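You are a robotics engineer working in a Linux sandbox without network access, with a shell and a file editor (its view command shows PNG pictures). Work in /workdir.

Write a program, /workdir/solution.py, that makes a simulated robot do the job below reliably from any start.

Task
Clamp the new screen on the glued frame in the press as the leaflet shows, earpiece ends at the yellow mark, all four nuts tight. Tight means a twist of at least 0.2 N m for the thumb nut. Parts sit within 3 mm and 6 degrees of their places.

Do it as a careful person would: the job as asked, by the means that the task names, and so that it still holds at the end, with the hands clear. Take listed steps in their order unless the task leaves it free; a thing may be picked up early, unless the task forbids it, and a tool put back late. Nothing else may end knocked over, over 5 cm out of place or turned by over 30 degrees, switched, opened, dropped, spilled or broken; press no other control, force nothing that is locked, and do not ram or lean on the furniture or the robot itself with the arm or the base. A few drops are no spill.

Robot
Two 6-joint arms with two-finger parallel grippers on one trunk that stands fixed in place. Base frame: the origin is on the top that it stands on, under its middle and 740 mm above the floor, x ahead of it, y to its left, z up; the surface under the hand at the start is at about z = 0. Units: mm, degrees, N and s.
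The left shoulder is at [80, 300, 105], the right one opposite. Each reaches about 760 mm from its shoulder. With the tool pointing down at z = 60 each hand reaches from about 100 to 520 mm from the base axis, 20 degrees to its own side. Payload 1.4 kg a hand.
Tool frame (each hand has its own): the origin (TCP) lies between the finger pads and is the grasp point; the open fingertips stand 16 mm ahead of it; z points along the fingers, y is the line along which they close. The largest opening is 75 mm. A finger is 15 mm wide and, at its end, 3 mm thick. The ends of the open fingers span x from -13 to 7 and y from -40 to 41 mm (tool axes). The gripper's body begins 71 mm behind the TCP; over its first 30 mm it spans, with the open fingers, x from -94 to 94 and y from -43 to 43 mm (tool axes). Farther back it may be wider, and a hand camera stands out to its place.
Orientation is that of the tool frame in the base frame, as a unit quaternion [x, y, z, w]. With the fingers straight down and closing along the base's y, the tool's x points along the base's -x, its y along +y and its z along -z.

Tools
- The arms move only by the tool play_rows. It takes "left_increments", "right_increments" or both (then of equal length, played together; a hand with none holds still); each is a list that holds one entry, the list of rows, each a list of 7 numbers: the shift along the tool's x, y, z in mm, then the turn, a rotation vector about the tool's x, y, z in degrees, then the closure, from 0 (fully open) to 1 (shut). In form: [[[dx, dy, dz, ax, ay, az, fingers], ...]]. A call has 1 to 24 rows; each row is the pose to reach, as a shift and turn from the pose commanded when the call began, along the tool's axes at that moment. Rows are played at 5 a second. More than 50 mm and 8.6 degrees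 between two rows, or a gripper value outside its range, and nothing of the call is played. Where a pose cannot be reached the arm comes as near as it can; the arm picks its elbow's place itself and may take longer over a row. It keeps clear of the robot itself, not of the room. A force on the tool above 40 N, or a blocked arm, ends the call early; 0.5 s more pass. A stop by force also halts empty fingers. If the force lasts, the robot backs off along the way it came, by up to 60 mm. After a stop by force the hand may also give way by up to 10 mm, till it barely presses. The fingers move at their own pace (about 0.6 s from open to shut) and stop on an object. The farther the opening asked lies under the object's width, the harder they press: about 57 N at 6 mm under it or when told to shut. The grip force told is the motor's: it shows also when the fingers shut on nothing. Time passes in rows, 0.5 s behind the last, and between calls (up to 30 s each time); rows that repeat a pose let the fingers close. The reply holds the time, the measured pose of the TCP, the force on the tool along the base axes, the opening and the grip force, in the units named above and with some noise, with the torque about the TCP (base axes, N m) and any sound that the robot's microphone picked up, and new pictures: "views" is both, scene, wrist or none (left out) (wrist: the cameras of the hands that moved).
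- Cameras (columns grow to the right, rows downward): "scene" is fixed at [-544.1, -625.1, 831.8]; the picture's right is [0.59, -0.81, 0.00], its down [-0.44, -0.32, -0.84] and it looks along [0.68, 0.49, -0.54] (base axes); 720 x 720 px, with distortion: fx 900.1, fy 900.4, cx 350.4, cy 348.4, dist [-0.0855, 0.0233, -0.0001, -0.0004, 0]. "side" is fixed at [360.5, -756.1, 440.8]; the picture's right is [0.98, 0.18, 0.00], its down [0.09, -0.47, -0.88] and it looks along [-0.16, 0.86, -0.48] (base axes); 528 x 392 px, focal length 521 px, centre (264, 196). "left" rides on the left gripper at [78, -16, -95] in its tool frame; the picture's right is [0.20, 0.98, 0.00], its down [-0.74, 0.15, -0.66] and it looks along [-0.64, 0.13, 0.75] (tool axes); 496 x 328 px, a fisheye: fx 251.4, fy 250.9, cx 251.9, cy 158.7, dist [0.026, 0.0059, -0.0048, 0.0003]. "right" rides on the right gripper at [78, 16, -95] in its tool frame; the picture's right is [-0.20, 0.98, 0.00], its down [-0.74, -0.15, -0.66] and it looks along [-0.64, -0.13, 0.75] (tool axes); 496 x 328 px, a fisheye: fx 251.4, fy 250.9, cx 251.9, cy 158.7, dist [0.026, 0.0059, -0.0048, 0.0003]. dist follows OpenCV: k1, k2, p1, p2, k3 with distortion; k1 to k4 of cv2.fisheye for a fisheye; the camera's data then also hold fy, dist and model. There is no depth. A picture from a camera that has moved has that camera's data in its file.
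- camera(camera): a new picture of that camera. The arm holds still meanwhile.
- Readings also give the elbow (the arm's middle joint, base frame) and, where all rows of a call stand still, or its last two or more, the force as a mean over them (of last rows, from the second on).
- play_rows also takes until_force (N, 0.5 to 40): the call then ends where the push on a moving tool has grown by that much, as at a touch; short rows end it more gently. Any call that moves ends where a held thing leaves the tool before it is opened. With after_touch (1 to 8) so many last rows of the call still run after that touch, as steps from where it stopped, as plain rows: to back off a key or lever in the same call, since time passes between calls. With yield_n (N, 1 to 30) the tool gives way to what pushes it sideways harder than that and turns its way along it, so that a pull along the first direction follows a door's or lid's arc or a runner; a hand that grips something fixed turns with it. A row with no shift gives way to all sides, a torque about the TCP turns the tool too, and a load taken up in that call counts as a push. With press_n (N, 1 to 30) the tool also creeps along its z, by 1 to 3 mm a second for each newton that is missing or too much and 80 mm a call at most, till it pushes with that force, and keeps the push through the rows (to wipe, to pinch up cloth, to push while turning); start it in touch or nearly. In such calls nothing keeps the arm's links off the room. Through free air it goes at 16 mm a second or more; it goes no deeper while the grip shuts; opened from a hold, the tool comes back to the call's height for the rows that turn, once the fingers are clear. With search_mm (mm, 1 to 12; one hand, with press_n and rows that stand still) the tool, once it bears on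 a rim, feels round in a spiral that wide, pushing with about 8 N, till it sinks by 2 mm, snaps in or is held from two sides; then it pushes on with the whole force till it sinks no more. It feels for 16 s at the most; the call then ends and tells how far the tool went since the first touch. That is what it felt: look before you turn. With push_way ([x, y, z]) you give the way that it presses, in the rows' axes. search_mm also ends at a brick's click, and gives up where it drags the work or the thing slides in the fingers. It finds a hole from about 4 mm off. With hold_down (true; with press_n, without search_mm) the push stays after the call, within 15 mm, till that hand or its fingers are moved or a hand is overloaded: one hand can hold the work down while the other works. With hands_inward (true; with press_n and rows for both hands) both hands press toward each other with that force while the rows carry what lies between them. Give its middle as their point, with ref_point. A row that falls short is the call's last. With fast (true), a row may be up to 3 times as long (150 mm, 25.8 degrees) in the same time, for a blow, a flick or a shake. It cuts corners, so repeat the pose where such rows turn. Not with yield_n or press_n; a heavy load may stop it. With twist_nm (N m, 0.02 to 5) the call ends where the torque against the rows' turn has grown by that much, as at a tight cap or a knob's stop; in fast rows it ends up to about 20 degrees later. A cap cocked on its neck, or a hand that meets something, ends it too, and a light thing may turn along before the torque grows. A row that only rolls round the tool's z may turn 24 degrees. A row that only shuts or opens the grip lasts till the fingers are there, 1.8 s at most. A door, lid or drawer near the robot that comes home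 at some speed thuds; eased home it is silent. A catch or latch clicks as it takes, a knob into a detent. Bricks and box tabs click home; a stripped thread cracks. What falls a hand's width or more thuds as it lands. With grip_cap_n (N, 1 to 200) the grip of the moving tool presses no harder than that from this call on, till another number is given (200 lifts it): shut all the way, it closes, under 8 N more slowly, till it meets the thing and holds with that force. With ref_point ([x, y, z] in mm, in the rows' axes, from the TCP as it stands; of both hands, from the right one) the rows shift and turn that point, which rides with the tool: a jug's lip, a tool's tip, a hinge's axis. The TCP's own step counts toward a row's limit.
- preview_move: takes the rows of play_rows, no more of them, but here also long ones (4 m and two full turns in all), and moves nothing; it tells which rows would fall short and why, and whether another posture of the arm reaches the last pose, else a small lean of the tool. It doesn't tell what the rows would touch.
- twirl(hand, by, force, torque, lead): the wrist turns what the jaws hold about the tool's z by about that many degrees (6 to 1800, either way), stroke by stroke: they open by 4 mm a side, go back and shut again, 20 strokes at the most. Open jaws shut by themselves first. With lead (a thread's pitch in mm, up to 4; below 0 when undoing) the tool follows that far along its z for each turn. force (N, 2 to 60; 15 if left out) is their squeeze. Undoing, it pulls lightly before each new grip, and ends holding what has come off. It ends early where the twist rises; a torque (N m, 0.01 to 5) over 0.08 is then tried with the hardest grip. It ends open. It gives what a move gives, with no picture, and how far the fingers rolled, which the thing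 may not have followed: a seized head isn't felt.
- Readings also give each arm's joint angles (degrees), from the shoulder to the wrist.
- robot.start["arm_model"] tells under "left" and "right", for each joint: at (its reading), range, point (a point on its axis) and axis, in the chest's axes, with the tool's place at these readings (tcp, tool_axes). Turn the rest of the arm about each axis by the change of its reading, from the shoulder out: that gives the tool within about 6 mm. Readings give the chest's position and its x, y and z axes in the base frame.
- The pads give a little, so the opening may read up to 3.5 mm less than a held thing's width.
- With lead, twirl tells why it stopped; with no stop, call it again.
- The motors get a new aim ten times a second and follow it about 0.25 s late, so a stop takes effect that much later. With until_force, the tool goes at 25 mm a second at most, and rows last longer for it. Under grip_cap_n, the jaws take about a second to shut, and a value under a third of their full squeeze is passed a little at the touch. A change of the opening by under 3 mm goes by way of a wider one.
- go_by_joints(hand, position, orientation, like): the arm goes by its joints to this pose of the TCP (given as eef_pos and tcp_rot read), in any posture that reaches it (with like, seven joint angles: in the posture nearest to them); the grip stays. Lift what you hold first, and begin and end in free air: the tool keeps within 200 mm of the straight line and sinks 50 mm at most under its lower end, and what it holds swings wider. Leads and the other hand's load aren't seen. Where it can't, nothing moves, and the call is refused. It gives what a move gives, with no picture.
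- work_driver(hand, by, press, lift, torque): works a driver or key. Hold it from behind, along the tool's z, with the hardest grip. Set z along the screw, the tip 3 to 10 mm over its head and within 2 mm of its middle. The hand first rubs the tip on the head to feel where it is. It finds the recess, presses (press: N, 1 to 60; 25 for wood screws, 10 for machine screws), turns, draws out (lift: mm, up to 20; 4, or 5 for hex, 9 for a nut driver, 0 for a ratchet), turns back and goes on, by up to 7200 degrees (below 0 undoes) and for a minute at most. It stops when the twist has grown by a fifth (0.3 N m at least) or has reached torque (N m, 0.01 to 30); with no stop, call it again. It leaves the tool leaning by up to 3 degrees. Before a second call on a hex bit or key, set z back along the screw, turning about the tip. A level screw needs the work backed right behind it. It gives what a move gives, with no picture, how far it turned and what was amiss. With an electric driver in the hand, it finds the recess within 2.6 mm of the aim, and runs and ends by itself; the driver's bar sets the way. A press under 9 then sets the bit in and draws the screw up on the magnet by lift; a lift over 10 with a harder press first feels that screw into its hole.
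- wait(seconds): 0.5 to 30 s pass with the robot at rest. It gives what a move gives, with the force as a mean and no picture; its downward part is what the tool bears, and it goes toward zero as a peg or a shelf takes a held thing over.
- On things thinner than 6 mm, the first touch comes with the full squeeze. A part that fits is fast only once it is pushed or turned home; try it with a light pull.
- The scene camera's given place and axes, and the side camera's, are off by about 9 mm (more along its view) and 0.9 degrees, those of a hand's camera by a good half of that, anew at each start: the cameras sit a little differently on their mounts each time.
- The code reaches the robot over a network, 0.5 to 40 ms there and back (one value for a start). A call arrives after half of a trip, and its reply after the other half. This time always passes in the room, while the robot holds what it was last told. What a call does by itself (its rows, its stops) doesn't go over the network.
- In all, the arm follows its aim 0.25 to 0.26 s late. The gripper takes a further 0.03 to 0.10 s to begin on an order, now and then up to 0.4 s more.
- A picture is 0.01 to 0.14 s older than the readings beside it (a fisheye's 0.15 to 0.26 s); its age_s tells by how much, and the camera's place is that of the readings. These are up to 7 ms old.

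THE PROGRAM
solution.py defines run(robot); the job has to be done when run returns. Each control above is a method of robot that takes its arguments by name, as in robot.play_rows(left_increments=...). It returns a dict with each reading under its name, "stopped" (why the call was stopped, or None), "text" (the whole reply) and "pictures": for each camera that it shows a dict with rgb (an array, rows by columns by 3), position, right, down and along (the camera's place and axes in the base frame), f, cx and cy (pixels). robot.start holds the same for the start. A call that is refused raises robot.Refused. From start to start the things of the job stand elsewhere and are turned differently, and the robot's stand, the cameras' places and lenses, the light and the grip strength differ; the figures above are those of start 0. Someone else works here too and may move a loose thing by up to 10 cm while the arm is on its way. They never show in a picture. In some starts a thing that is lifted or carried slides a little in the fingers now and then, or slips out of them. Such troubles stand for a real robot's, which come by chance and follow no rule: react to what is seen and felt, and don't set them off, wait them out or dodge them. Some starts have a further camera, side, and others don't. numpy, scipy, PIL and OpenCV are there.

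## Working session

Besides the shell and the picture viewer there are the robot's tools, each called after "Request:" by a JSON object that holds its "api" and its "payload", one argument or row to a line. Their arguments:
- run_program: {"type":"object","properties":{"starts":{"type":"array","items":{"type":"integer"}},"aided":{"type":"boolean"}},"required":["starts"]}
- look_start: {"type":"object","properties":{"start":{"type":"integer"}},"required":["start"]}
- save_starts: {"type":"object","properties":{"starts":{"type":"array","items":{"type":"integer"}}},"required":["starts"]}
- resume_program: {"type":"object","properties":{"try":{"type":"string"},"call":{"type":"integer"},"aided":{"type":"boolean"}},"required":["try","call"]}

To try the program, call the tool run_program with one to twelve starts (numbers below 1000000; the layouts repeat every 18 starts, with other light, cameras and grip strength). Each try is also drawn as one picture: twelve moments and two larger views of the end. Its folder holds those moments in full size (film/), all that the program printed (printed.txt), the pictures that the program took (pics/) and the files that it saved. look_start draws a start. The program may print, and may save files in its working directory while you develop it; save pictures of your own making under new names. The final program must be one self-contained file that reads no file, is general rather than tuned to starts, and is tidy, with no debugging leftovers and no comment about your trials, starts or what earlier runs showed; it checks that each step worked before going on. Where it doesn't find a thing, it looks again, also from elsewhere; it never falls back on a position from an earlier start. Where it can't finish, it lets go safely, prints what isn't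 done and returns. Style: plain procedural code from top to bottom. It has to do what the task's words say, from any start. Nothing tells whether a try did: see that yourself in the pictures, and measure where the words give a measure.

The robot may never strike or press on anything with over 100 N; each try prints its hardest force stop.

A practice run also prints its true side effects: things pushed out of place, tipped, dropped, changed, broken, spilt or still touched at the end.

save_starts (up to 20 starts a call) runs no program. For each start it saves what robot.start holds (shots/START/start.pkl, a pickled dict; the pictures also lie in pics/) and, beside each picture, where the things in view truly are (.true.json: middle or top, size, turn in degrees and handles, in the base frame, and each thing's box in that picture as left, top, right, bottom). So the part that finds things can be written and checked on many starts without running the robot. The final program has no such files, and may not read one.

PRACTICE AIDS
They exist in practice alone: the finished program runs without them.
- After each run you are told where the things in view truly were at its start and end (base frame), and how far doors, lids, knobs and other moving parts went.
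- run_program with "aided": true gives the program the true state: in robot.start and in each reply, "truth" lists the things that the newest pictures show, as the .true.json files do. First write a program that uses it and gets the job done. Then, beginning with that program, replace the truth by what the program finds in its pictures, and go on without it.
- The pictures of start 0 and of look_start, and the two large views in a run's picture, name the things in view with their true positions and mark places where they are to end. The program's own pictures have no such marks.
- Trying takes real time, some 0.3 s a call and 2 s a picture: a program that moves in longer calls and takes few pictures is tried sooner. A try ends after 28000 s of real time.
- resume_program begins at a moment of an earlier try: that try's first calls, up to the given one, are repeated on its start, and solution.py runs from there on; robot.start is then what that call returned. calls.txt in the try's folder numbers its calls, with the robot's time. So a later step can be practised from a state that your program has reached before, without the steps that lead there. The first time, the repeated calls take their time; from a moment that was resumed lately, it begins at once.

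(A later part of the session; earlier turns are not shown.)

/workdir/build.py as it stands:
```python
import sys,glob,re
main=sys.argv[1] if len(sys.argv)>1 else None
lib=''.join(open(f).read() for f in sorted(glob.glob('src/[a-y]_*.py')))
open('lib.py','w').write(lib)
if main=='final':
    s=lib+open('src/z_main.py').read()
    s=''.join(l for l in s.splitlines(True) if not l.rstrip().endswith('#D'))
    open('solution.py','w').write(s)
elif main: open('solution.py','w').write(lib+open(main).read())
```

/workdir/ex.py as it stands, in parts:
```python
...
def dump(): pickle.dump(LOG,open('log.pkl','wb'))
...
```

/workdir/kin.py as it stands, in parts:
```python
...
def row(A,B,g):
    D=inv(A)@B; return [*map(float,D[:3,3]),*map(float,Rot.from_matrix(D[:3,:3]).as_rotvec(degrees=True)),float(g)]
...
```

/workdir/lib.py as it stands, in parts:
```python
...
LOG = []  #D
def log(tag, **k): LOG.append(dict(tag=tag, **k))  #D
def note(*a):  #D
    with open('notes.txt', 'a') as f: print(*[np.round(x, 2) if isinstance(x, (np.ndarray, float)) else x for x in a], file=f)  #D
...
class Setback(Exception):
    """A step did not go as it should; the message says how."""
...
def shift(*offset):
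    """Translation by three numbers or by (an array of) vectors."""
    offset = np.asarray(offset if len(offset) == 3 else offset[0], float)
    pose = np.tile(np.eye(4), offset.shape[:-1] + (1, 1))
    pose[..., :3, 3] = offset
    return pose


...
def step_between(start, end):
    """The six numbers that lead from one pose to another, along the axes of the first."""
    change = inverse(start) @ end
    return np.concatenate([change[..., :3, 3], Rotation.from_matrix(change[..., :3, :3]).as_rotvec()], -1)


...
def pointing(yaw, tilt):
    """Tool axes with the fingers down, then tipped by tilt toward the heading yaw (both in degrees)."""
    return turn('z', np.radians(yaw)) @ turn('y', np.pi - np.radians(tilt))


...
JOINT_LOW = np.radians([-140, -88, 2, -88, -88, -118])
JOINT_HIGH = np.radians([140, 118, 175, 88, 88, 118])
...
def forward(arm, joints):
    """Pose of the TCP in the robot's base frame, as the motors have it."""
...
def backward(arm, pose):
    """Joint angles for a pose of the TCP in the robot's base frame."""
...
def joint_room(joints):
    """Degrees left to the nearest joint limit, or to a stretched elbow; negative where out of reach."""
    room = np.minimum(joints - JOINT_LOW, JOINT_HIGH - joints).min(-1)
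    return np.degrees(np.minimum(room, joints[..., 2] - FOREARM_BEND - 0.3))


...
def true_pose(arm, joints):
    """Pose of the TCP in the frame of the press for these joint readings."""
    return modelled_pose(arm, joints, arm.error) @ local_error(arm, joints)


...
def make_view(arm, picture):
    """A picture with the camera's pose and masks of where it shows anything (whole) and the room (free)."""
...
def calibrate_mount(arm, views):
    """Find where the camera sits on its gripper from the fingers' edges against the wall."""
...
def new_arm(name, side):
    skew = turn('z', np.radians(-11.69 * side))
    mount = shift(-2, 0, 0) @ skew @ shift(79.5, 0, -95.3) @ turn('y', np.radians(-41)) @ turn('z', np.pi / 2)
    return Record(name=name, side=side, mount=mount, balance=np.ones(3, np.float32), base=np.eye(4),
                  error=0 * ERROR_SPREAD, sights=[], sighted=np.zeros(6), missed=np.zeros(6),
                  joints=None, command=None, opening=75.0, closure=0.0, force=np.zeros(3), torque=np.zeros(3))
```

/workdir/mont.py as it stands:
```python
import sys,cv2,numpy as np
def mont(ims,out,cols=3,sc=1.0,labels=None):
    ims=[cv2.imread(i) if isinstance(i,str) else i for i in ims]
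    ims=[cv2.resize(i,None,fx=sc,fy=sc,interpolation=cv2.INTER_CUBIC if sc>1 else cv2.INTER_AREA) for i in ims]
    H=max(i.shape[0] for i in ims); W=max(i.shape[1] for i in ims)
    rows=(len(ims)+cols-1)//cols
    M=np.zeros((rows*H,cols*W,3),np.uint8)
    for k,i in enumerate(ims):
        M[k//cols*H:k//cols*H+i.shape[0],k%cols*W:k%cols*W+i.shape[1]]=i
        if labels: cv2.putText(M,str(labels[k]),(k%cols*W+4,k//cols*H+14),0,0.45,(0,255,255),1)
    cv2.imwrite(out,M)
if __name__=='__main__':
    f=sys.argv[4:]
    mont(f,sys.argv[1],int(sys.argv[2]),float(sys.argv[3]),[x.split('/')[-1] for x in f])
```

View /workdir/v/a.png

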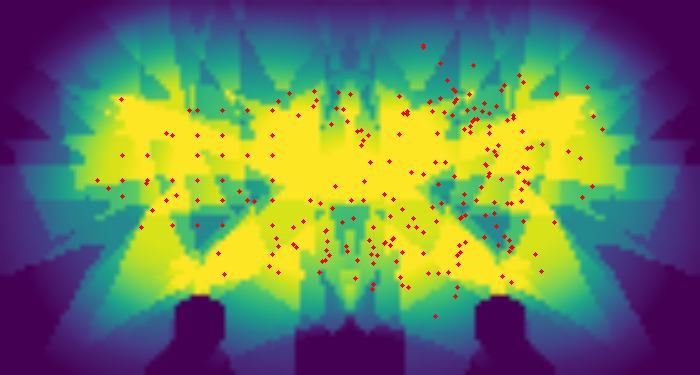

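```bash
cd /workdir && cat > src/c_motion.py <<'E'


# ---------------------------------------------------------------- moving

ARMS = [new_arm('left', 1), new_arm('right', -1)]


def take_readings(reply):
    for arm in ARMS:
        pose = shift(reply[arm.name + '_eef_pos'])
        pose[:3, :3] = Rotation.from_quat(reply[arm.name + '_tcp_rot']).as_matrix()
        arm.joints = backward(arm, pose)
        arm.opening = reply[arm.name + '_gripper_width']
        arm.force = np.array(reply[arm.name + '_ft_force'], float)
        arm.torque = np.array(reply[arm.name + '_ft_torque'], float)
    arm.time = reply['t']  #D
    return reply


def restart_rows(robot, arm, joints):
    """Go to these joint angles by an absolute move, so that the pose from which rows count is known."""
    joints = np.clip(joints, JOINT_LOW + 0.02, JOINT_HIGH - 0.02)
    pose = forward(arm, joints)
    take_readings(robot.go_by_joints(hand=arm.name, position=pose[:3, 3].tolist(),
                                     orientation=Rotation.from_matrix(pose[:3, :3]).as_quat().tolist()))
    arm.command = joints


def play(robot, arm, postures, closure=None, **options):
    """Command one posture a row. Gives the reply, or raises Setback where the robot stopped early."""
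    postures = np.clip(postures, JOINT_LOW + 0.005, JOINT_HIGH - 0.005)
    closures = np.broadcast_to(arm.closure if closure is None else closure, len(postures))
    for first in range(0, len(postures), 24):
        steps = step_between(forward(arm, arm.command), forward(arm, postures[first:first + 24]))
        rows = np.column_stack([steps[:, :3], np.degrees(steps[:, 3:]), closures[first:first + 24]])
        reply = take_readings(robot.play_rows(**{arm.name + '_increments': [rows.tolist()]}, **options))
        arm.command, arm.closure = postures[first:first + 24][-1], float(rows[-1, 6])
        log('play', h=arm.name, cmd=arm.command, q=arm.joints, F=arm.force, M=arm.torque, w=arm.opening, t=reply['t'], text=reply['text'])  #D
        if reply['stopped']:
            note('STOP', reply['text'])  #D
            restart_rows(robot, arm, arm.joints)
            raise Setback(f"the {arm.name} arm stopped: {reply['stopped']}")
    return reply


def between(arm, start, end, stride=40.0):
    """Postures that lead from one posture to another in rows of at most stride mm, with an easy start and end."""
    for count in range(1, 200):
        share = np.arange(count + 1) / count
        postures = start + (end - start) * (share - 0.6 * np.sin(2 * np.pi * share) / (2 * np.pi))[:, None]
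        poses = forward(arm, postures)
        steps = step_between(poses[:-1], poses[1:])
        if np.linalg.norm(steps[:, :3], axis=1).max() < stride and np.linalg.norm(steps[:, 3:], axis=1).max() < 0.142:
            return postures[1:]


def glide(robot, arm, *stations, stride=40.0, closure=None):
    """Move through these postures by the joints."""
    legs = [between(arm, start, end, stride) for start, end in zip((arm.command,) + stations, stations)]
    play(robot, arm, np.vstack(legs), closure)


def look(robot, arm):
    """A picture from the arm's camera, taken at rest."""
    picture = play(robot, arm, [arm.command], views='wrist')['pictures'][arm.name]
    log('pic', h=arm.name, q=arm.joints, w=arm.opening, pic={k: v for k, v in picture.items()}, cam=true_pose(arm, arm.joints) @ arm.mount, mount=arm.mount, balance=arm.balance)  #D
    return make_view(arm, picture)


def mirrored(arm, degrees):
    """A posture of the left arm, or its mirror image for the right one."""
    return np.radians(degrees) * [arm.side, 1, 1, 1, arm.side, arm.side]
E
cat > m_survey.py <<'E'

SURVEY=[(45, 0, 95, 80, 10, -50), (35, 5, 95, 75, 20, -65), (25, 10, 90, 75, 25, -60), (20, -5, 100, 70, 0, -55), (-5, 15, 85, 75, 30, -80), (-5, 0, 95, 75, 20, -90), (-20, -5, 100, 75, 5, -95),(-10, 5, 90, 65, 0, 20),(-40,20,80,60,0,0), (-70, 5, 95, 80, -20, 70)]
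def run(robot):
    take_readings(robot.start); log('start',truth=robot.start.get('truth'))
    for arm in ARMS:
        q=backward(arm,shift(380,400*arm.side,260)@pointing(25*arm.side,60))
        restart_rows(robot,arm,mirrored(arm,(10,5,90,65,0,0)))
        glide(robot,arm,q); V=[look(robot,arm)]
        play(robot,arm,[q]*3,0.66); V.append(look(robot,arm))
        f=calibrate_mount(arm,V); arm.mount=f.pose; note(arm.name,f.matched,f.sighted)
        for s in SURVEY:
            glide(robot,arm,mirrored(arm,s),closure=0); look(robot,arm)
        glide(robot,arm,mirrored(arm,(10,5,90,65,0,0)))
    L,R=ARMS
    glide(robot,L,backward(L,shift(330,50,190)@pointing(-90,25)))
    for yaw,g in((0,0),(0,0.8),(45,0.8),(90,0),(90,.8),(-45,0.8),(-80,0.8)):
        q=backward(R,shift(330,-130,165)@pointing(yaw,10)); note(joint_room(q))
        glide(robot,R,q,closure=g); play(robot,R,[q]*3); look(robot,L); log('other',q=R.joints,w=R.opening)
    pickle.dump(LOG,open('log.pkl','wb'))
E
python3 build.py m_survey.py; python3 -c "
from lib import *
L,R=ARMS
print(joint_room(backward(L,shift(330,50,190)@pointing(-90,25))),[joint_room(backward(R,shift(330,-130,165)@pointing(yaw,10))) for yaw in(0,45,90,-45,-80)], forward(L,mirrored(L,(-40,20,80,60,0,0)))[:3,3],forward(L,mirrored(L,(10,5,90,65,0,0)))[:3,3])"
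```

```text
12.202095912776288 [np.float64(9.905069415200423), np.float64(11.118378646679684), np.float64(6.896638734554974), np.float64(3.839324298129778), np.float64(-2.1844658263648986)] [368.59  41.06 128.76] [388.1  357.85 165.56]
```

```bash
cd /workdir && sed -i 's/(-40,20,80,60,0,0)/(-40,15,75,70,0,0)/; s/(-80,0.8)/(-65,0.8)/' m_survey.py && python3 build.py m_survey.py; python3 -c "
from lib import *
L,R=ARMS
print(forward(L,mirrored(L,(-40,15,75,70,0,0)))[:3,3])"
```

```text
[346.64  59.48 179.15]
```

Request:
{"api": "run_program", "payload": {
  "starts": [0,2,3,4,5,7,9,10,14,15,17,12],
  "aided": true
}}

```text
start 0: the program ran to its end; ended at 126 s after 77 calls; force stops 0; side effects: none; picture: runs/007_start0/film.png
truly, at the start (base frame, mm): bed pad middle [480.0, 305.0, 18.0], turned -90.0 degrees; glued frame middle [390.0, 305.0, 19.0], turned -90.0 degrees; new screen middle [300.0, 305.0, 17.0], turned -90.0 degrees; pressure plate middle [478.0, -115.0, 14.0], turned -90.0 degrees; stop peg middle [337.0, -28.0, 25.0], turned -160.0 degrees; stop peg middle [351.0, -147.0, 25.0], turned -113.0 degrees; stop peg middle [208.0, 7.0, 17.0], turned 147.0 degrees; stop peg middle [517.0, -210.0, 25.0], turned 161.0 degrees; stop peg middle [178.0, -93.0, 17.0], turned 60.0 degrees; stop peg middle [263.0, -126.0, 25.0], turned 108.0 degrees; clamp bar middle [280.0, 395.0, 13.0], turned -88.0 degrees; clamp bar middle [307.0, 456.0, 13.0], turned 80.0 degrees; nylon spacer middle [480.0, -235.0, 13.0], turned -45.0 degrees; nylon spacer middle [273.0, -289.0, 5.0], turned 43.0 degrees; nylon spacer middle [269.0, -231.0, 13.0], turned -145.0 degrees; nylon spacer middle [398.0, -288.0, 8.0], turned -1.0 degrees
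truly, at the end (base frame, mm): bed pad middle [480.0, 305.0, 18.0], turned -90.0 degrees; glued frame middle [390.0, 305.0, 19.0], turned -90.0 degrees; new screen middle [300.0, 305.0, 17.0], turned -90.0 degrees; pressure plate middle [478.0, -115.0, 14.0], turned -90.0 degrees; stop peg middle [337.0, -28.0, 25.0], turned -160.0 degrees; stop peg middle [351.0, -147.0, 25.0], turned -113.0 degrees; stop peg middle [208.0, 7.0, 17.0], turned 147.0 degrees; stop peg middle [517.0, -210.0, 25.0], turned 161.0 degrees; stop peg middle [178.0, -93.0, 17.0], turned 60.0 degrees; stop peg middle [263.0, -126.0, 25.0], turned 108.0 degrees; clamp bar middle [280.0, 395.0, 13.0], turned -88.0 degrees; clamp bar middle [307.0, 456.0, 13.0], turned 80.0 degrees; nylon spacer middle [480.0, -235.0, 13.0], turned -45.0 degrees; nylon spacer middle [273.0, -289.0, 5.0], turned 43.0 degrees; nylon spacer middle [269.0, -231.0, 13.0], turned -145.0 degrees; nylon spacer middle [398.0, -288.0, 8.0], turned -1.0 degrees

start 2: the program ran to its end; ended at 125 s after 77 calls; force stops 0; side effects: none; picture: runs/007_start2/film.png
truly, at the start (base frame, mm): bed pad middle [480.0, 305.0, 18.0], turned -90.0 degrees; glued frame middle [390.0, 305.0, 19.0], turned -90.0 degrees; new screen middle [300.0, 305.0, 17.0], turned -90.0 degrees; pressure plate middle [478.0, -115.0, 14.0], turned -90.0 degrees; stop peg middle [402.0, -275.0, 25.0], turned 153.0 degrees; stop peg middle [497.0, 144.0, 25.0], turned -36.0 degrees; stop peg middle [376.0, -171.0, 25.0], turned 6.0 degrees; stop peg middle [365.0, -346.0, 17.0], turned 24.0 degrees; stop peg middle [474.0, -278.0, 25.0], turned -171.0 degrees; stop peg middle [448.0, -241.0, 25.0], turned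 -113.0 degrees; clamp bar middle [178.0, 55.0, 5.0], turned -42.0 degrees; clamp bar middle [390.0, 455.0, 13.0], turned -90.0 degrees; nylon spacer middle [610.0, -146.0, 5.0], turned -148.0 degrees; nylon spacer middle [266.0, -222.0, 13.0], turned 52.0 degrees; nylon spacer middle [245.0, -46.0, 7.0], turned -91.0 degrees; nylon spacer middle [224.0, -86.0, 5.0], turned -142.0 degrees
truly, at the end (base frame, mm): bed pad middle [480.0, 305.0, 18.0], turned -90.0 degrees; glued frame middle [390.0, 305.0, 19.0], turned -90.0 degrees; new screen middle [300.0, 305.0, 17.0], turned -90.0 degrees; pressure plate middle [478.0, -115.0, 14.0], turned -90.0 degrees; stop peg middle [402.0, -275.0, 25.0], turned 153.0 degrees; stop peg middle [497.0, 144.0, 25.0], turned -36.0 degrees; stop peg middle [376.0, -171.0, 25.0], turned 6.0 degrees; stop peg middle [365.0, -346.0, 17.0], turned 24.0 degrees; stop peg middle [474.0, -278.0, 25.0], turned -171.0 degrees; stop peg middle [448.0, -241.0, 25.0], turned -113.0 degrees; clamp bar middle [178.0, 55.0, 5.0], turned -42.0 degrees; clamp bar middle [390.0, 455.0, 13.0], turned -90.0 degrees; nylon spacer middle [610.0, -146.0, 5.0], turned -148.0 degrees; nylon spacer middle [266.0, -222.0, 13.0], turned 52.0 degrees; nylon spacer middle [245.0, -46.0, 7.0], turned -91.0 degrees; nylon spacer middle [224.0, -86.0, 5.0], turned -142.0 degrees

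start 3: the program ran to its end; ended at 124 s after 77 calls; force stops 0; side effects: none; picture: runs/007_start3/film.png
truly, at the start (base frame, mm): bed pad middle [430.0, 305.0, 18.0], turned -90.0 degrees; glued frame middle [340.0, 305.0, 19.0], turned -90.0 degrees; new screen middle [250.0, 305.0, 17.0], turned -90.0 degrees; pressure plate middle [448.0, -279.0, 14.0], turned -51.0 degrees; stop peg middle [218.0, 46.0, 25.0], turned -4.0 degrees; stop peg middle [332.0, -176.0, 25.0], turned 25.0 degrees; stop peg middle [431.0, -99.0, 25.0], turned 107.0 degrees; stop peg middle [438.0, -15.0, 25.0], turned 109.0 degrees; stop peg middle [129.0, -104.0, 17.0], turned 173.0 degrees; stop peg middle [221.0, -84.0, 25.0], turned -97.0 degrees; clamp bar middle [340.0, 405.0, 13.0], turned -90.0 degrees; clamp bar middle [340.0, 455.0, 13.0], turned -90.0 degrees; nylon spacer middle [235.0, -146.0, 13.0], turned -69.0 degrees; nylon spacer middle [452.0, 38.0, 13.0], turned -26.0 degrees; nylon spacer middle [342.0, -302.0, 5.0], turned 120.0 degrees; nylon spacer middle [540.0, -194.0, 5.0], turned -162.0 degrees
truly, at the end (base frame, mm): bed pad middle [430.0, 305.0, 18.0], turned -90.0 degrees; glued frame middle [340.0, 305.0, 19.0], turned -90.0 degrees; new screen middle [250.0, 305.0, 17.0], turned -90.0 degrees; pressure plate middle [448.0, -279.0, 14.0], turned -51.0 degrees; stop peg middle [218.0, 46.0, 25.0], turned -4.0 degrees; stop peg middle [332.0, -176.0, 25.0], turned 25.0 degrees; stop peg middle [431.0, -99.0, 25.0], turned 107.0 degrees; stop peg middle [438.0, -15.0, 25.0], turned 109.0 degrees; stop peg middle [129.0, -104.0, 17.0], turned 173.0 degrees; stop peg middle [221.0, -84.0, 25.0], turned -97.0 degrees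; clamp bar middle [340.0, 405.0, 13.0], turned -90.0 degrees; clamp bar middle [340.0, 455.0, 13.0], turned -90.0 degrees; nylon spacer middle [235.0, -146.0, 13.0], turned -69.0 degrees; nylon spacer middle [452.0, 38.0, 13.0], turned -26.0 degrees; nylon spacer middle [342.0, -302.0, 5.0], turned 120.0 degrees; nylon spacer middle [540.0, -194.0, 5.0], turned -162.0 degrees

start 4: the program ran to its end; ended at 124 s after 77 calls; force stops 0; side effects: none; picture: runs/007_start4/film.png
truly, at the start (base frame, mm): bed pad middle [430.0, 355.0, 18.0], turned -90.0 degrees; glued frame middle [340.0, 355.0, 19.0], turned -90.0 degrees; new screen middle [250.0, 355.0, 17.0], turned -90.0 degrees; pressure plate middle [435.0, -241.0, 13.0], turned 105.0 degrees; stop peg middle [68.0, -170.0, 17.0], turned 61.0 degrees; stop peg middle [167.0, 162.0, 17.0], turned -94.0 degrees; stop peg middle [180.0, 49.0, 6.0], turned 84.0 degrees; stop peg middle [191.0, -42.0, 17.0], turned 121.0 degrees; stop peg middle [348.0, -276.0, 17.0], turned -39.0 degrees; stop peg middle [132.0, -47.0, 17.0], turned -40.0 degrees; clamp bar middle [340.0, 455.0, 13.0], turned -90.0 degrees; clamp bar middle [340.0, 505.0, 13.0], turned -90.0 degrees; nylon spacer middle [196.0, -220.0, 5.0], turned 94.0 degrees; nylon spacer middle [327.0, 29.0, 13.0], turned -90.0 degrees; nylon spacer middle [193.0, -147.0, 7.0], turned 95.0 degrees; nylon spacer middle [258.0, -172.0, 13.0], turned -7.0 degrees
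truly, at the end (base frame, mm): bed pad middle [430.0, 355.0, 18.0], turned -90.0 degrees; glued frame middle [340.0, 355.0, 19.0], turned -90.0 degrees; new screen middle [250.0, 355.0, 17.0], turned -90.0 degrees; pressure plate middle [435.0, -241.0, 13.0], turned 105.0 degrees; stop peg middle [68.0, -170.0, 17.0], turned 61.0 degrees; stop peg middle [167.0, 162.0, 17.0], turned -94.0 degrees; stop peg middle [180.0, 49.0, 6.0], turned 84.0 degrees; stop peg middle [191.0, -42.0, 17.0], turned 121.0 degrees; stop peg middle [348.0, -276.0, 17.0], turned -39.0 degrees; stop peg middle [132.0, -47.0, 17.0], turned -40.0 degrees; clamp bar middle [340.0, 455.0, 13.0], turned -90.0 degrees; clamp bar middle [340.0, 505.0, 13.0], turned -90.0 degrees; nylon spacer middle [196.0, -220.0, 5.0], turned 94.0 degrees; nylon spacer middle [327.0, 29.0, 13.0], turned -90.0 degrees; nylon spacer middle [193.0, -147.0, 7.0], turned 95.0 degrees; nylon spacer middle [258.0, -172.0, 13.0], turned -7.0 degrees

start 5: the program ran to its end; ended at 123 s after 77 calls; force stops 0; side effects: none; picture: runs/007_start5/film.png
truly, at the start (base frame, mm): bed pad middle [480.0, 305.0, 18.0], turned -90.0 degrees; glued frame middle [390.0, 305.0, 19.0], turned -90.0 degrees; new screen middle [300.0, 305.0, 17.0], turned -90.0 degrees; pressure plate middle [238.0, 49.0, 12.0], turned 78.0 degrees; stop peg middle [441.0, -228.0, 25.0], turned -40.0 degrees; stop peg middle [375.0, -40.0, 25.0], turned 87.0 degrees; stop peg middle [429.0, -37.0, 25.0], turned -115.0 degrees; stop peg middle [484.0, -249.0, 25.0], turned 28.0 degrees; stop peg middle [322.0, -343.0, 17.0], turned -97.0 degrees; stop peg middle [471.0, -114.0, 25.0], turned -167.0 degrees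; clamp bar middle [488.0, 74.0, 13.0], turned 173.0 degrees; clamp bar middle [245.0, 417.0, 12.0], turned 92.0 degrees; nylon spacer middle [214.0, -69.0, 5.0], turned 130.0 degrees; nylon spacer middle [219.0, -319.0, 5.0], turned 107.0 degrees; nylon spacer middle [225.0, -269.0, 5.0], turned 65.0 degrees; nylon spacer middle [153.0, -157.0, 5.0], turned -85.0 degrees
truly, at the end (base frame, mm): bed pad middle [480.0, 305.0, 18.0], turned -90.0 degrees; glued frame middle [390.0, 305.0, 19.0], turned -90.0 degrees; new screen middle [300.0, 305.0, 17.0], turned -90.0 degrees; pressure plate middle [238.0, 49.0, 12.0], turned 78.0 degrees; stop peg middle [441.0, -228.0, 25.0], turned -40.0 degrees; stop peg middle [375.0, -40.0, 25.0], turned 87.0 degrees; stop peg middle [429.0, -37.0, 25.0], turned -115.0 degrees; stop peg middle [484.0, -249.0, 25.0], turned 28.0 degrees; stop peg middle [322.0, -343.0, 17.0], turned -97.0 degrees; stop peg middle [471.0, -114.0, 25.0], turned -167.0 degrees; clamp bar middle [488.0, 74.0, 13.0], turned 173.0 degrees; clamp bar middle [245.0, 417.0, 12.0], turned 92.0 degrees; nylon spacer middle [214.0, -69.0, 5.0], turned 130.0 degrees; nylon spacer middle [219.0, -319.0, 5.0], turned 107.0 degrees; nylon spacer middle [225.0, -269.0, 5.0], turned 65.0 degrees; nylon spacer middle [153.0, -157.0, 5.0], turned -85.0 degrees

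start 7: the program ran to its end; ended at 123 s after 77 calls; force stops 0; side effects: none; picture: runs/007_start7/film.png
truly, at the start (base frame, mm): bed pad middle [480.0, 255.0, 18.0], turned -90.0 degrees; glued frame middle [390.0, 255.0, 19.0], turned -90.0 degrees; new screen middle [300.0, 255.0, 17.0], turned -90.0 degrees; pressure plate middle [478.0, -165.0, 14.0], turned -90.0 degrees; stop peg middle [513.0, -412.0, 17.0], turned 99.0 degrees; stop peg middle [461.0, -255.0, 25.0], turned -133.0 degrees; stop peg middle [464.0, -326.0, 25.0], turned 133.0 degrees; stop peg middle [570.0, -246.0, 17.0], turned 56.0 degrees; stop peg middle [389.0, -293.0, 26.0], turned -24.0 degrees; stop peg middle [295.0, -288.0, 25.0], turned -89.0 degrees; clamp bar middle [434.0, 368.0, 13.0], turned 94.0 degrees; clamp bar middle [194.0, 263.0, 5.0], turned 147.0 degrees; nylon spacer middle [211.0, 113.0, 5.0], turned -124.0 degrees; nylon spacer middle [248.0, -293.0, 9.0], turned 12.0 degrees; nylon spacer middle [515.0, 24.0, 13.0], turned -33.0 degrees; nylon spacer middle [487.0, -292.0, 13.0], turned 3.0 degrees
truly, at the end (base frame, mm): bed pad middle [480.0, 255.0, 18.0], turned -90.0 degrees; glued frame middle [390.0, 255.0, 19.0], turned -90.0 degrees; new screen middle [300.0, 255.0, 17.0], turned -90.0 degrees; pressure plate middle [478.0, -165.0, 14.0], turned -90.0 degrees; stop peg middle [513.0, -412.0, 17.0], turned 99.0 degrees; stop peg middle [461.0, -255.0, 25.0], turned -133.0 degrees; stop peg middle [464.0, -326.0, 25.0], turned 133.0 degrees; stop peg middle [570.0, -246.0, 17.0], turned 56.0 degrees; stop peg middle [389.0, -293.0, 26.0], turned -24.0 degrees; stop peg middle [295.0, -288.0, 25.0], turned -89.0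 degrees; clamp bar middle [434.0, 368.0, 13.0], turned 94.0 degrees; clamp bar middle [194.0, 263.0, 5.0], turned 147.0 degrees; nylon spacer middle [211.0, 113.0, 5.0], turned -124.0 degrees; nylon spacer middle [248.0, -293.0, 9.0], turned 12.0 degrees; nylon spacer middle [515.0, 24.0, 13.0], turned -33.0 degrees; nylon spacer middle [487.0, -292.0, 13.0], turned 3.0 degrees

start 9: the program ran to its end; ended at 125 s after 77 calls; force stops 0; side effects: none; picture: runs/007_start9/film.png
truly, at the start (base frame, mm): bed pad middle [480.0, 305.0, 18.0], turned -90.0 degrees; glued frame middle [390.0, 305.0, 19.0], turned -90.0 degrees; new screen middle [300.0, 305.0, 17.0], turned -90.0 degrees; pressure plate middle [478.0, -115.0, 14.0], turned -90.0 degrees; stop peg middle [239.0, 47.0, 8.0], turned 55.0 degrees; stop peg middle [499.0, 68.0, 25.0], turned 162.0 degrees; stop peg middle [191.0, 156.0, 17.0], turned 15.0 degrees; stop peg middle [605.0, -146.0, 17.0], turned 86.0 degrees; stop peg middle [189.0, -214.0, 17.0], turned 20.0 degrees; stop peg middle [210.0, -297.0, 17.0], turned 132.0 degrees; clamp bar middle [390.0, 405.0, 13.0], turned -90.0 degrees; clamp bar middle [323.0, 484.0, 12.0], turned -97.0 degrees; nylon spacer middle [197.0, 6.0, 5.0], turned -35.0 degrees; nylon spacer middle [189.0, -54.0, 5.0], turned -155.0 degrees; nylon spacer middle [530.0, -308.0, 5.0], turned -93.0 degrees; nylon spacer middle [501.0, -212.0, 13.0], turned -141.0 degrees
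truly, at the end (base frame, mm): bed pad middle [480.0, 305.0, 18.0], turned -90.0 degrees; glued frame middle [390.0, 305.0, 19.0], turned -90.0 degrees; new screen middle [300.0, 305.0, 17.0], turned -90.0 degrees; pressure plate middle [478.0, -115.0, 14.0], turned -90.0 degrees; stop peg middle [239.0, 47.0, 8.0], turned 55.0 degrees; stop peg middle [499.0, 68.0, 25.0], turned 162.0 degrees; stop peg middle [191.0, 156.0, 17.0], turned 15.0 degrees; stop peg middle [605.0, -146.0, 17.0], turned 86.0 degrees; stop peg middle [189.0, -214.0, 17.0], turned 20.0 degrees; stop peg middle [210.0, -297.0, 17.0], turned 132.0 degrees; clamp bar middle [390.0, 405.0, 13.0], turned -90.0 degrees; clamp bar middle [323.0, 484.0, 12.0], turned -97.0 degrees; nylon spacer middle [197.0, 6.0, 5.0], turned -35.0 degrees; nylon spacer middle [189.0, -54.0, 5.0], turned -155.0 degrees; nylon spacer middle [530.0, -308.0, 5.0], turned -93.0 degrees; nylon spacer middle [501.0, -212.0, 13.0], turned -141.0 degrees

start 10: the program ran to its end; ended at 124 s after 77 calls; force stops 0; side effects: none; picture: runs/007_start10/film.png
truly, at the start (base frame, mm): bed pad middle [480.0, 155.0, 18.0], turned -90.0 degrees; glued frame middle [390.0, 155.0, 19.0], turned -90.0 degrees; new screen middle [300.0, 155.0, 17.0], turned -90.0 degrees; pressure plate middle [536.0, -347.0, 12.0], turned 85.0 degrees; stop peg middle [258.0, -347.0, 25.0], turned -96.0 degrees; stop peg middle [517.0, 71.0, 25.0], turned 161.0 degrees; stop peg middle [522.0, -207.0, 25.0], turned -29.0 degrees; stop peg middle [220.0, -39.0, 17.0], turned -129.0 degrees; stop peg middle [216.0, -71.0, 17.0], turned -139.0 degrees; stop peg middle [293.0, -183.0, 25.0], turned -15.0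 degrees; clamp bar middle [390.0, 255.0, 13.0], turned -90.0 degrees; clamp bar middle [479.0, 321.0, 13.0], turned 75.0 degrees; nylon spacer middle [468.0, -487.0, 5.0], turned -143.0 degrees; nylon spacer middle [268.0, -80.0, 13.0], turned -86.0 degrees; nylon spacer middle [312.0, -229.0, 13.0], turned -38.0 degrees; nylon spacer middle [293.0, -323.0, 13.0], turned -37.0 degrees
truly, at the end (base frame, mm): bed pad middle [480.0, 155.0, 18.0], turned -90.0 degrees; glued frame middle [390.0, 155.0, 19.0], turned -90.0 degrees; new screen middle [300.0, 155.0, 17.0], turned -90.0 degrees; pressure plate middle [536.0, -347.0, 12.0], turned 85.0 degrees; stop peg middle [258.0, -347.0, 25.0], turned -96.0 degrees; stop peg middle [517.0, 71.0, 25.0], turned 161.0 degrees; stop peg middle [522.0, -207.0, 25.0], turned -29.0 degrees; stop peg middle [220.0, -39.0, 17.0], turned -129.0 degrees; stop peg middle [216.0, -71.0, 17.0], turned -139.0 degrees; stop peg middle [293.0, -183.0, 25.0], turned -15.0 degrees; clamp bar middle [390.0, 255.0, 13.0], turned -90.0 degrees; clamp bar middle [479.0, 321.0, 13.0], turned 75.0 degrees; nylon spacer middle [468.0, -487.0, 5.0], turned -143.0 degrees; nylon spacer middle [268.0, -80.0, 13.0], turned -86.0 degrees; nylon spacer middle [312.0, -229.0, 13.0], turned -38.0 degrees; nylon spacer middle [293.0, -323.0, 13.0], turned -37.0 degrees

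start 14: the program ran to its end; ended at 124 s after 77 calls; force stops 0; side effects: none; picture: runs/007_start14/film.png
truly, at the start (base frame, mm): bed pad middle [430.0, 255.0, 18.0], turned -90.0 degrees; glued frame middle [340.0, 255.0, 19.0], turned -90.0 degrees; new screen middle [250.0, 255.0, 17.0], turned -90.0 degrees; pressure plate middle [495.0, -208.0, 12.0], turned 4.0 degrees; stop peg middle [282.0, -104.0, 25.0], turned 50.0 degrees; stop peg middle [198.0, -318.0, 17.0], turned 28.0 degrees; stop peg middle [147.0, -304.0, 17.0], turned 82.0 degrees; stop peg middle [154.0, -177.0, 17.0], turned -148.0 degrees; stop peg middle [410.0, -296.0, 25.0], turned -23.0 degrees; stop peg middle [108.0, -210.0, 17.0], turned 131.0 degrees; clamp bar middle [309.0, 347.0, 13.0], turned -94.0 degrees; clamp bar middle [152.0, 252.0, 5.0], turned -22.0 degrees; nylon spacer middle [156.0, 62.0, 5.0], turned -58.0 degrees; nylon spacer middle [411.0, -384.0, 5.0], turned 154.0 degrees; nylon spacer middle [286.0, -164.0, 13.0], turned -113.0 degrees; nylon spacer middle [325.0, -263.0, 13.0], turned 125.0 degrees
truly, at the end (base frame, mm): bed pad middle [430.0, 255.0, 18.0], turned -90.0 degrees; glued frame middle [340.0, 255.0, 19.0], turned -90.0 degrees; new screen middle [250.0, 255.0, 17.0], turned -90.0 degrees; pressure plate middle [495.0, -208.0, 12.0], turned 4.0 degrees; stop peg middle [282.0, -104.0, 25.0], turned 50.0 degrees; stop peg middle [198.0, -318.0, 17.0], turned 28.0 degrees; stop peg middle [147.0, -304.0, 17.0], turned 82.0 degrees; stop peg middle [154.0, -177.0, 17.0], turned -148.0 degrees; stop peg middle [410.0, -296.0, 25.0], turned -23.0 degrees; stop peg middle [108.0, -210.0, 17.0], turned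 131.0 degrees; clamp bar middle [309.0, 347.0, 13.0], turned -94.0 degrees; clamp bar middle [152.0, 252.0, 5.0], turned -22.0 degrees; nylon spacer middle [156.0, 62.0, 5.0], turned -58.0 degrees; nylon spacer middle [411.0, -384.0, 5.0], turned 154.0 degrees; nylon spacer middle [286.0, -164.0, 13.0], turned -113.0 degrees; nylon spacer middle [325.0, -263.0, 13.0], turned 125.0 degrees

start 15: the program ran to its end; ended at 126 s after 77 calls; force stops 0; side effects: none; picture: runs/007_start15/film.png
truly, at the start (base frame, mm): bed pad middle [430.0, 305.0, 18.0], turned -90.0 degrees; glued frame middle [340.0, 305.0, 19.0], turned -90.0 degrees; new screen middle [250.0, 305.0, 17.0], turned -90.0 degrees; pressure plate middle [476.0, -189.0, 14.0], turned 2.0 degrees; stop peg middle [155.0, 144.0, 17.0], turned -120.0 degrees; stop peg middle [355.0, -336.0, 17.0], turned 166.0 degrees; stop peg middle [245.0, -133.0, 25.0], turned 159.0 degrees; stop peg middle [301.0, -87.0, 25.0], turned -110.0 degrees; stop peg middle [470.0, 103.0, 25.0], turned -157.0 degrees; stop peg middle [354.0, -278.0, 25.0], turned -134.0 degrees; clamp bar middle [340.0, 405.0, 13.0], turned -90.0 degrees; clamp bar middle [340.0, 455.0, 13.0], turned -90.0 degrees; nylon spacer middle [145.0, -100.0, 5.0], turned 74.0 degrees; nylon spacer middle [300.0, -26.0, 13.0], turned -123.0 degrees; nylon spacer middle [410.0, -23.0, 13.0], turned 5.0 degrees; nylon spacer middle [155.0, -196.0, 5.0], turned -173.0 degrees
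truly, at the end (base frame, mm): bed pad middle [430.0, 305.0, 18.0], turned -90.0 degrees; glued frame middle [340.0, 305.0, 19.0], turned -90.0 degrees; new screen middle [250.0, 305.0, 17.0], turned -90.0 degrees; pressure plate middle [476.0, -189.0, 14.0], turned 2.0 degrees; stop peg middle [155.0, 144.0, 17.0], turned -120.0 degrees; stop peg middle [355.0, -336.0, 17.0], turned 166.0 degrees; stop peg middle [245.0, -133.0, 25.0], turned 159.0 degrees; stop peg middle [301.0, -87.0, 25.0], turned -110.0 degrees; stop peg middle [470.0, 103.0, 25.0], turned -157.0 degrees; stop peg middle [354.0, -278.0, 25.0], turned -134.0 degrees; clamp bar middle [340.0, 405.0, 13.0], turned -90.0 degrees; clamp bar middle [340.0, 455.0, 13.0], turned -90.0 degrees; nylon spacer middle [145.0, -100.0, 5.0], turned 74.0 degrees; nylon spacer middle [300.0, -26.0, 13.0], turned -123.0 degrees; nylon spacer middle [410.0, -23.0, 13.0], turned 5.0 degrees; nylon spacer middle [155.0, -196.0, 5.0], turned -173.0 degrees

start 17: the program ran to its end; ended at 126 s after 77 calls; force stops 0; side effects: none; picture: runs/007_start17/film.png
truly, at the start (base frame, mm): bed pad middle [430.0, 155.0, 18.0], turned -90.0 degrees; glued frame middle [340.0, 155.0, 19.0], turned -90.0 degrees; new screen middle [250.0, 155.0, 17.0], turned -90.0 degrees; pressure plate middle [438.0, -345.0, 14.0], turned -134.0 degrees; stop peg middle [143.0, -10.0, 17.0], turned 120.0 degrees; stop peg middle [136.0, -323.0, 17.0], turned 120.0 degrees; stop peg middle [434.0, -175.0, 25.0], turned -47.0 degrees; stop peg middle [328.0, -485.0, 17.0], turned 73.0 degrees; stop peg middle [461.0, -249.0, 25.0], turned 112.0 degrees; stop peg middle [158.0, -382.0, 17.0], turned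 -154.0 degrees; clamp bar middle [340.0, 255.0, 13.0], turned -90.0 degrees; clamp bar middle [340.0, 305.0, 13.0], turned -90.0 degrees; nylon spacer middle [247.0, -117.0, 13.0], turned 145.0 degrees; nylon spacer middle [458.0, 5.0, 13.0], turned -126.0 degrees; nylon spacer middle [526.0, -475.0, 5.0], turned -25.0 degrees; thumb nut middle [125.0, -116.0, 7.0], turned 35.0 degrees
truly, at the end (base frame, mm): bed pad middle [430.0, 155.0, 18.0], turned -90.0 degrees; glued frame middle [340.0, 155.0, 19.0], turned -90.0 degrees; new screen middle [250.0, 155.0, 17.0], turned -90.0 degrees; pressure plate middle [438.0, -345.0, 14.0], turned -134.0 degrees; stop peg middle [143.0, -10.0, 17.0], turned 120.0 degrees; stop peg middle [136.0, -323.0, 17.0], turned 120.0 degrees; stop peg middle [434.0, -175.0, 25.0], turned -47.0 degrees; stop peg middle [328.0, -485.0, 17.0], turned 73.0 degrees; stop peg middle [461.0, -249.0, 25.0], turned 112.0 degrees; stop peg middle [158.0, -382.0, 17.0], turned -154.0 degrees; clamp bar middle [340.0, 255.0, 13.0], turned -90.0 degrees; clamp bar middle [340.0, 305.0, 13.0], turned -90.0 degrees; nylon spacer middle [247.0, -117.0, 13.0], turned 145.0 degrees; nylon spacer middle [458.0, 5.0, 13.0], turned -126.0 degrees; nylon spacer middle [526.0, -475.0, 5.0], turned -25.0 degrees; nylon spacer middle [163.0, -231.0, 5.0], turned 34.0 degrees

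start 12: the program ran to its end; ended at 126 s after 77 calls; force stops 0; side effects: none; picture: runs/007_start12/film.png
truly, at the start (base frame, mm): bed pad middle [480.0, 305.0, 18.0], turned -90.0 degrees; glued frame middle [390.0, 305.0, 19.0], turned -90.0 degrees; new screen middle [300.0, 305.0, 17.0], turned -90.0 degrees; pressure plate middle [497.0, -161.0, 14.0], turned 88.0 degrees; stop peg middle [300.0, -253.0, 25.0], turned 0.0 degrees; stop peg middle [457.0, -245.0, 25.0], turned 135.0 degrees; stop peg middle [356.0, -122.0, 25.0], turned -55.0 degrees; stop peg middle [223.0, 148.0, 17.0], turned 129.0 degrees; stop peg middle [439.0, -23.0, 25.0], turned -108.0 degrees; stop peg middle [196.0, -104.0, 17.0], turned 77.0 degrees; clamp bar middle [390.0, 405.0, 13.0], turned -90.0 degrees; clamp bar middle [390.0, 455.0, 13.0], turned -90.0 degrees; nylon spacer middle [205.0, -323.0, 5.0], turned -80.0 degrees; nylon spacer middle [126.0, -214.0, 5.0], turned -176.0 degrees; nylon spacer middle [433.0, -279.0, 13.0], turned 24.0 degrees; nylon spacer middle [284.0, 35.0, 13.0], turned -18.0 degrees
truly, at the end (base frame, mm): bed pad middle [480.0, 305.0, 18.0], turned -90.0 degrees; glued frame middle [390.0, 305.0, 19.0], turned -90.0 degrees; new screen middle [300.0, 305.0, 17.0], turned -90.0 degrees; pressure plate middle [497.0, -161.0, 14.0], turned 88.0 degrees; stop peg middle [300.0, -253.0, 25.0], turned 0.0 degrees; stop peg middle [457.0, -245.0, 25.0], turned 135.0 degrees; stop peg middle [356.0, -122.0, 25.0], turned -55.0 degrees; stop peg middle [223.0, 148.0, 17.0], turned 129.0 degrees; stop peg middle [439.0, -23.0, 25.0], turned -108.0 degrees; stop peg middle [196.0, -104.0, 17.0], turned 77.0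 degrees; clamp bar middle [390.0, 405.0, 13.0], turned -90.0 degrees; clamp bar middle [390.0, 455.0, 13.0], turned -90.0 degrees; nylon spacer middle [205.0, -323.0, 5.0], turned -80.0 degrees; nylon spacer middle [126.0, -214.0, 5.0], turned -176.0 degrees; nylon spacer middle [433.0, -279.0, 13.0], turned 24.0 degrees; nylon spacer middle [284.0, 35.0, 13.0], turned -18.0 degrees
```

```bash
cd /workdir; cat runs/007_start*/notes.txt | grep -v '^[0-9]' | tr '\n' ';'; cat > t23.py <<'E'
from lib import *
from mont import mont
ims=[];lab=[]
for s in(0,2,3,4,5,7,9,10,12,14,15,17):
    P=[e for e in pickle.load(open(f'runs/007_start{s}/log.pkl','rb')) if e['tag']=='pic']
    ims.append(P[12+5]['pic']['rgb'][...,::-1].copy()); lab.append(s)
mont(ims,'v/a.png',4,1,lab)
E
python3 t23.py
```

```text
left 193 194;right 194 194;left 192 194;right 194 194;left 184 194;right 194 194;left 194 194;right 194 194;left 194 194;right 194 194;left 192 194;right 193 194;left 191 194;right 194 194;left 194 194;right 193 194;left 193 194;right 194 194;left 193 194;right 193 194;left 194 194;right 193 194;left 193 194;right 192 194;
```

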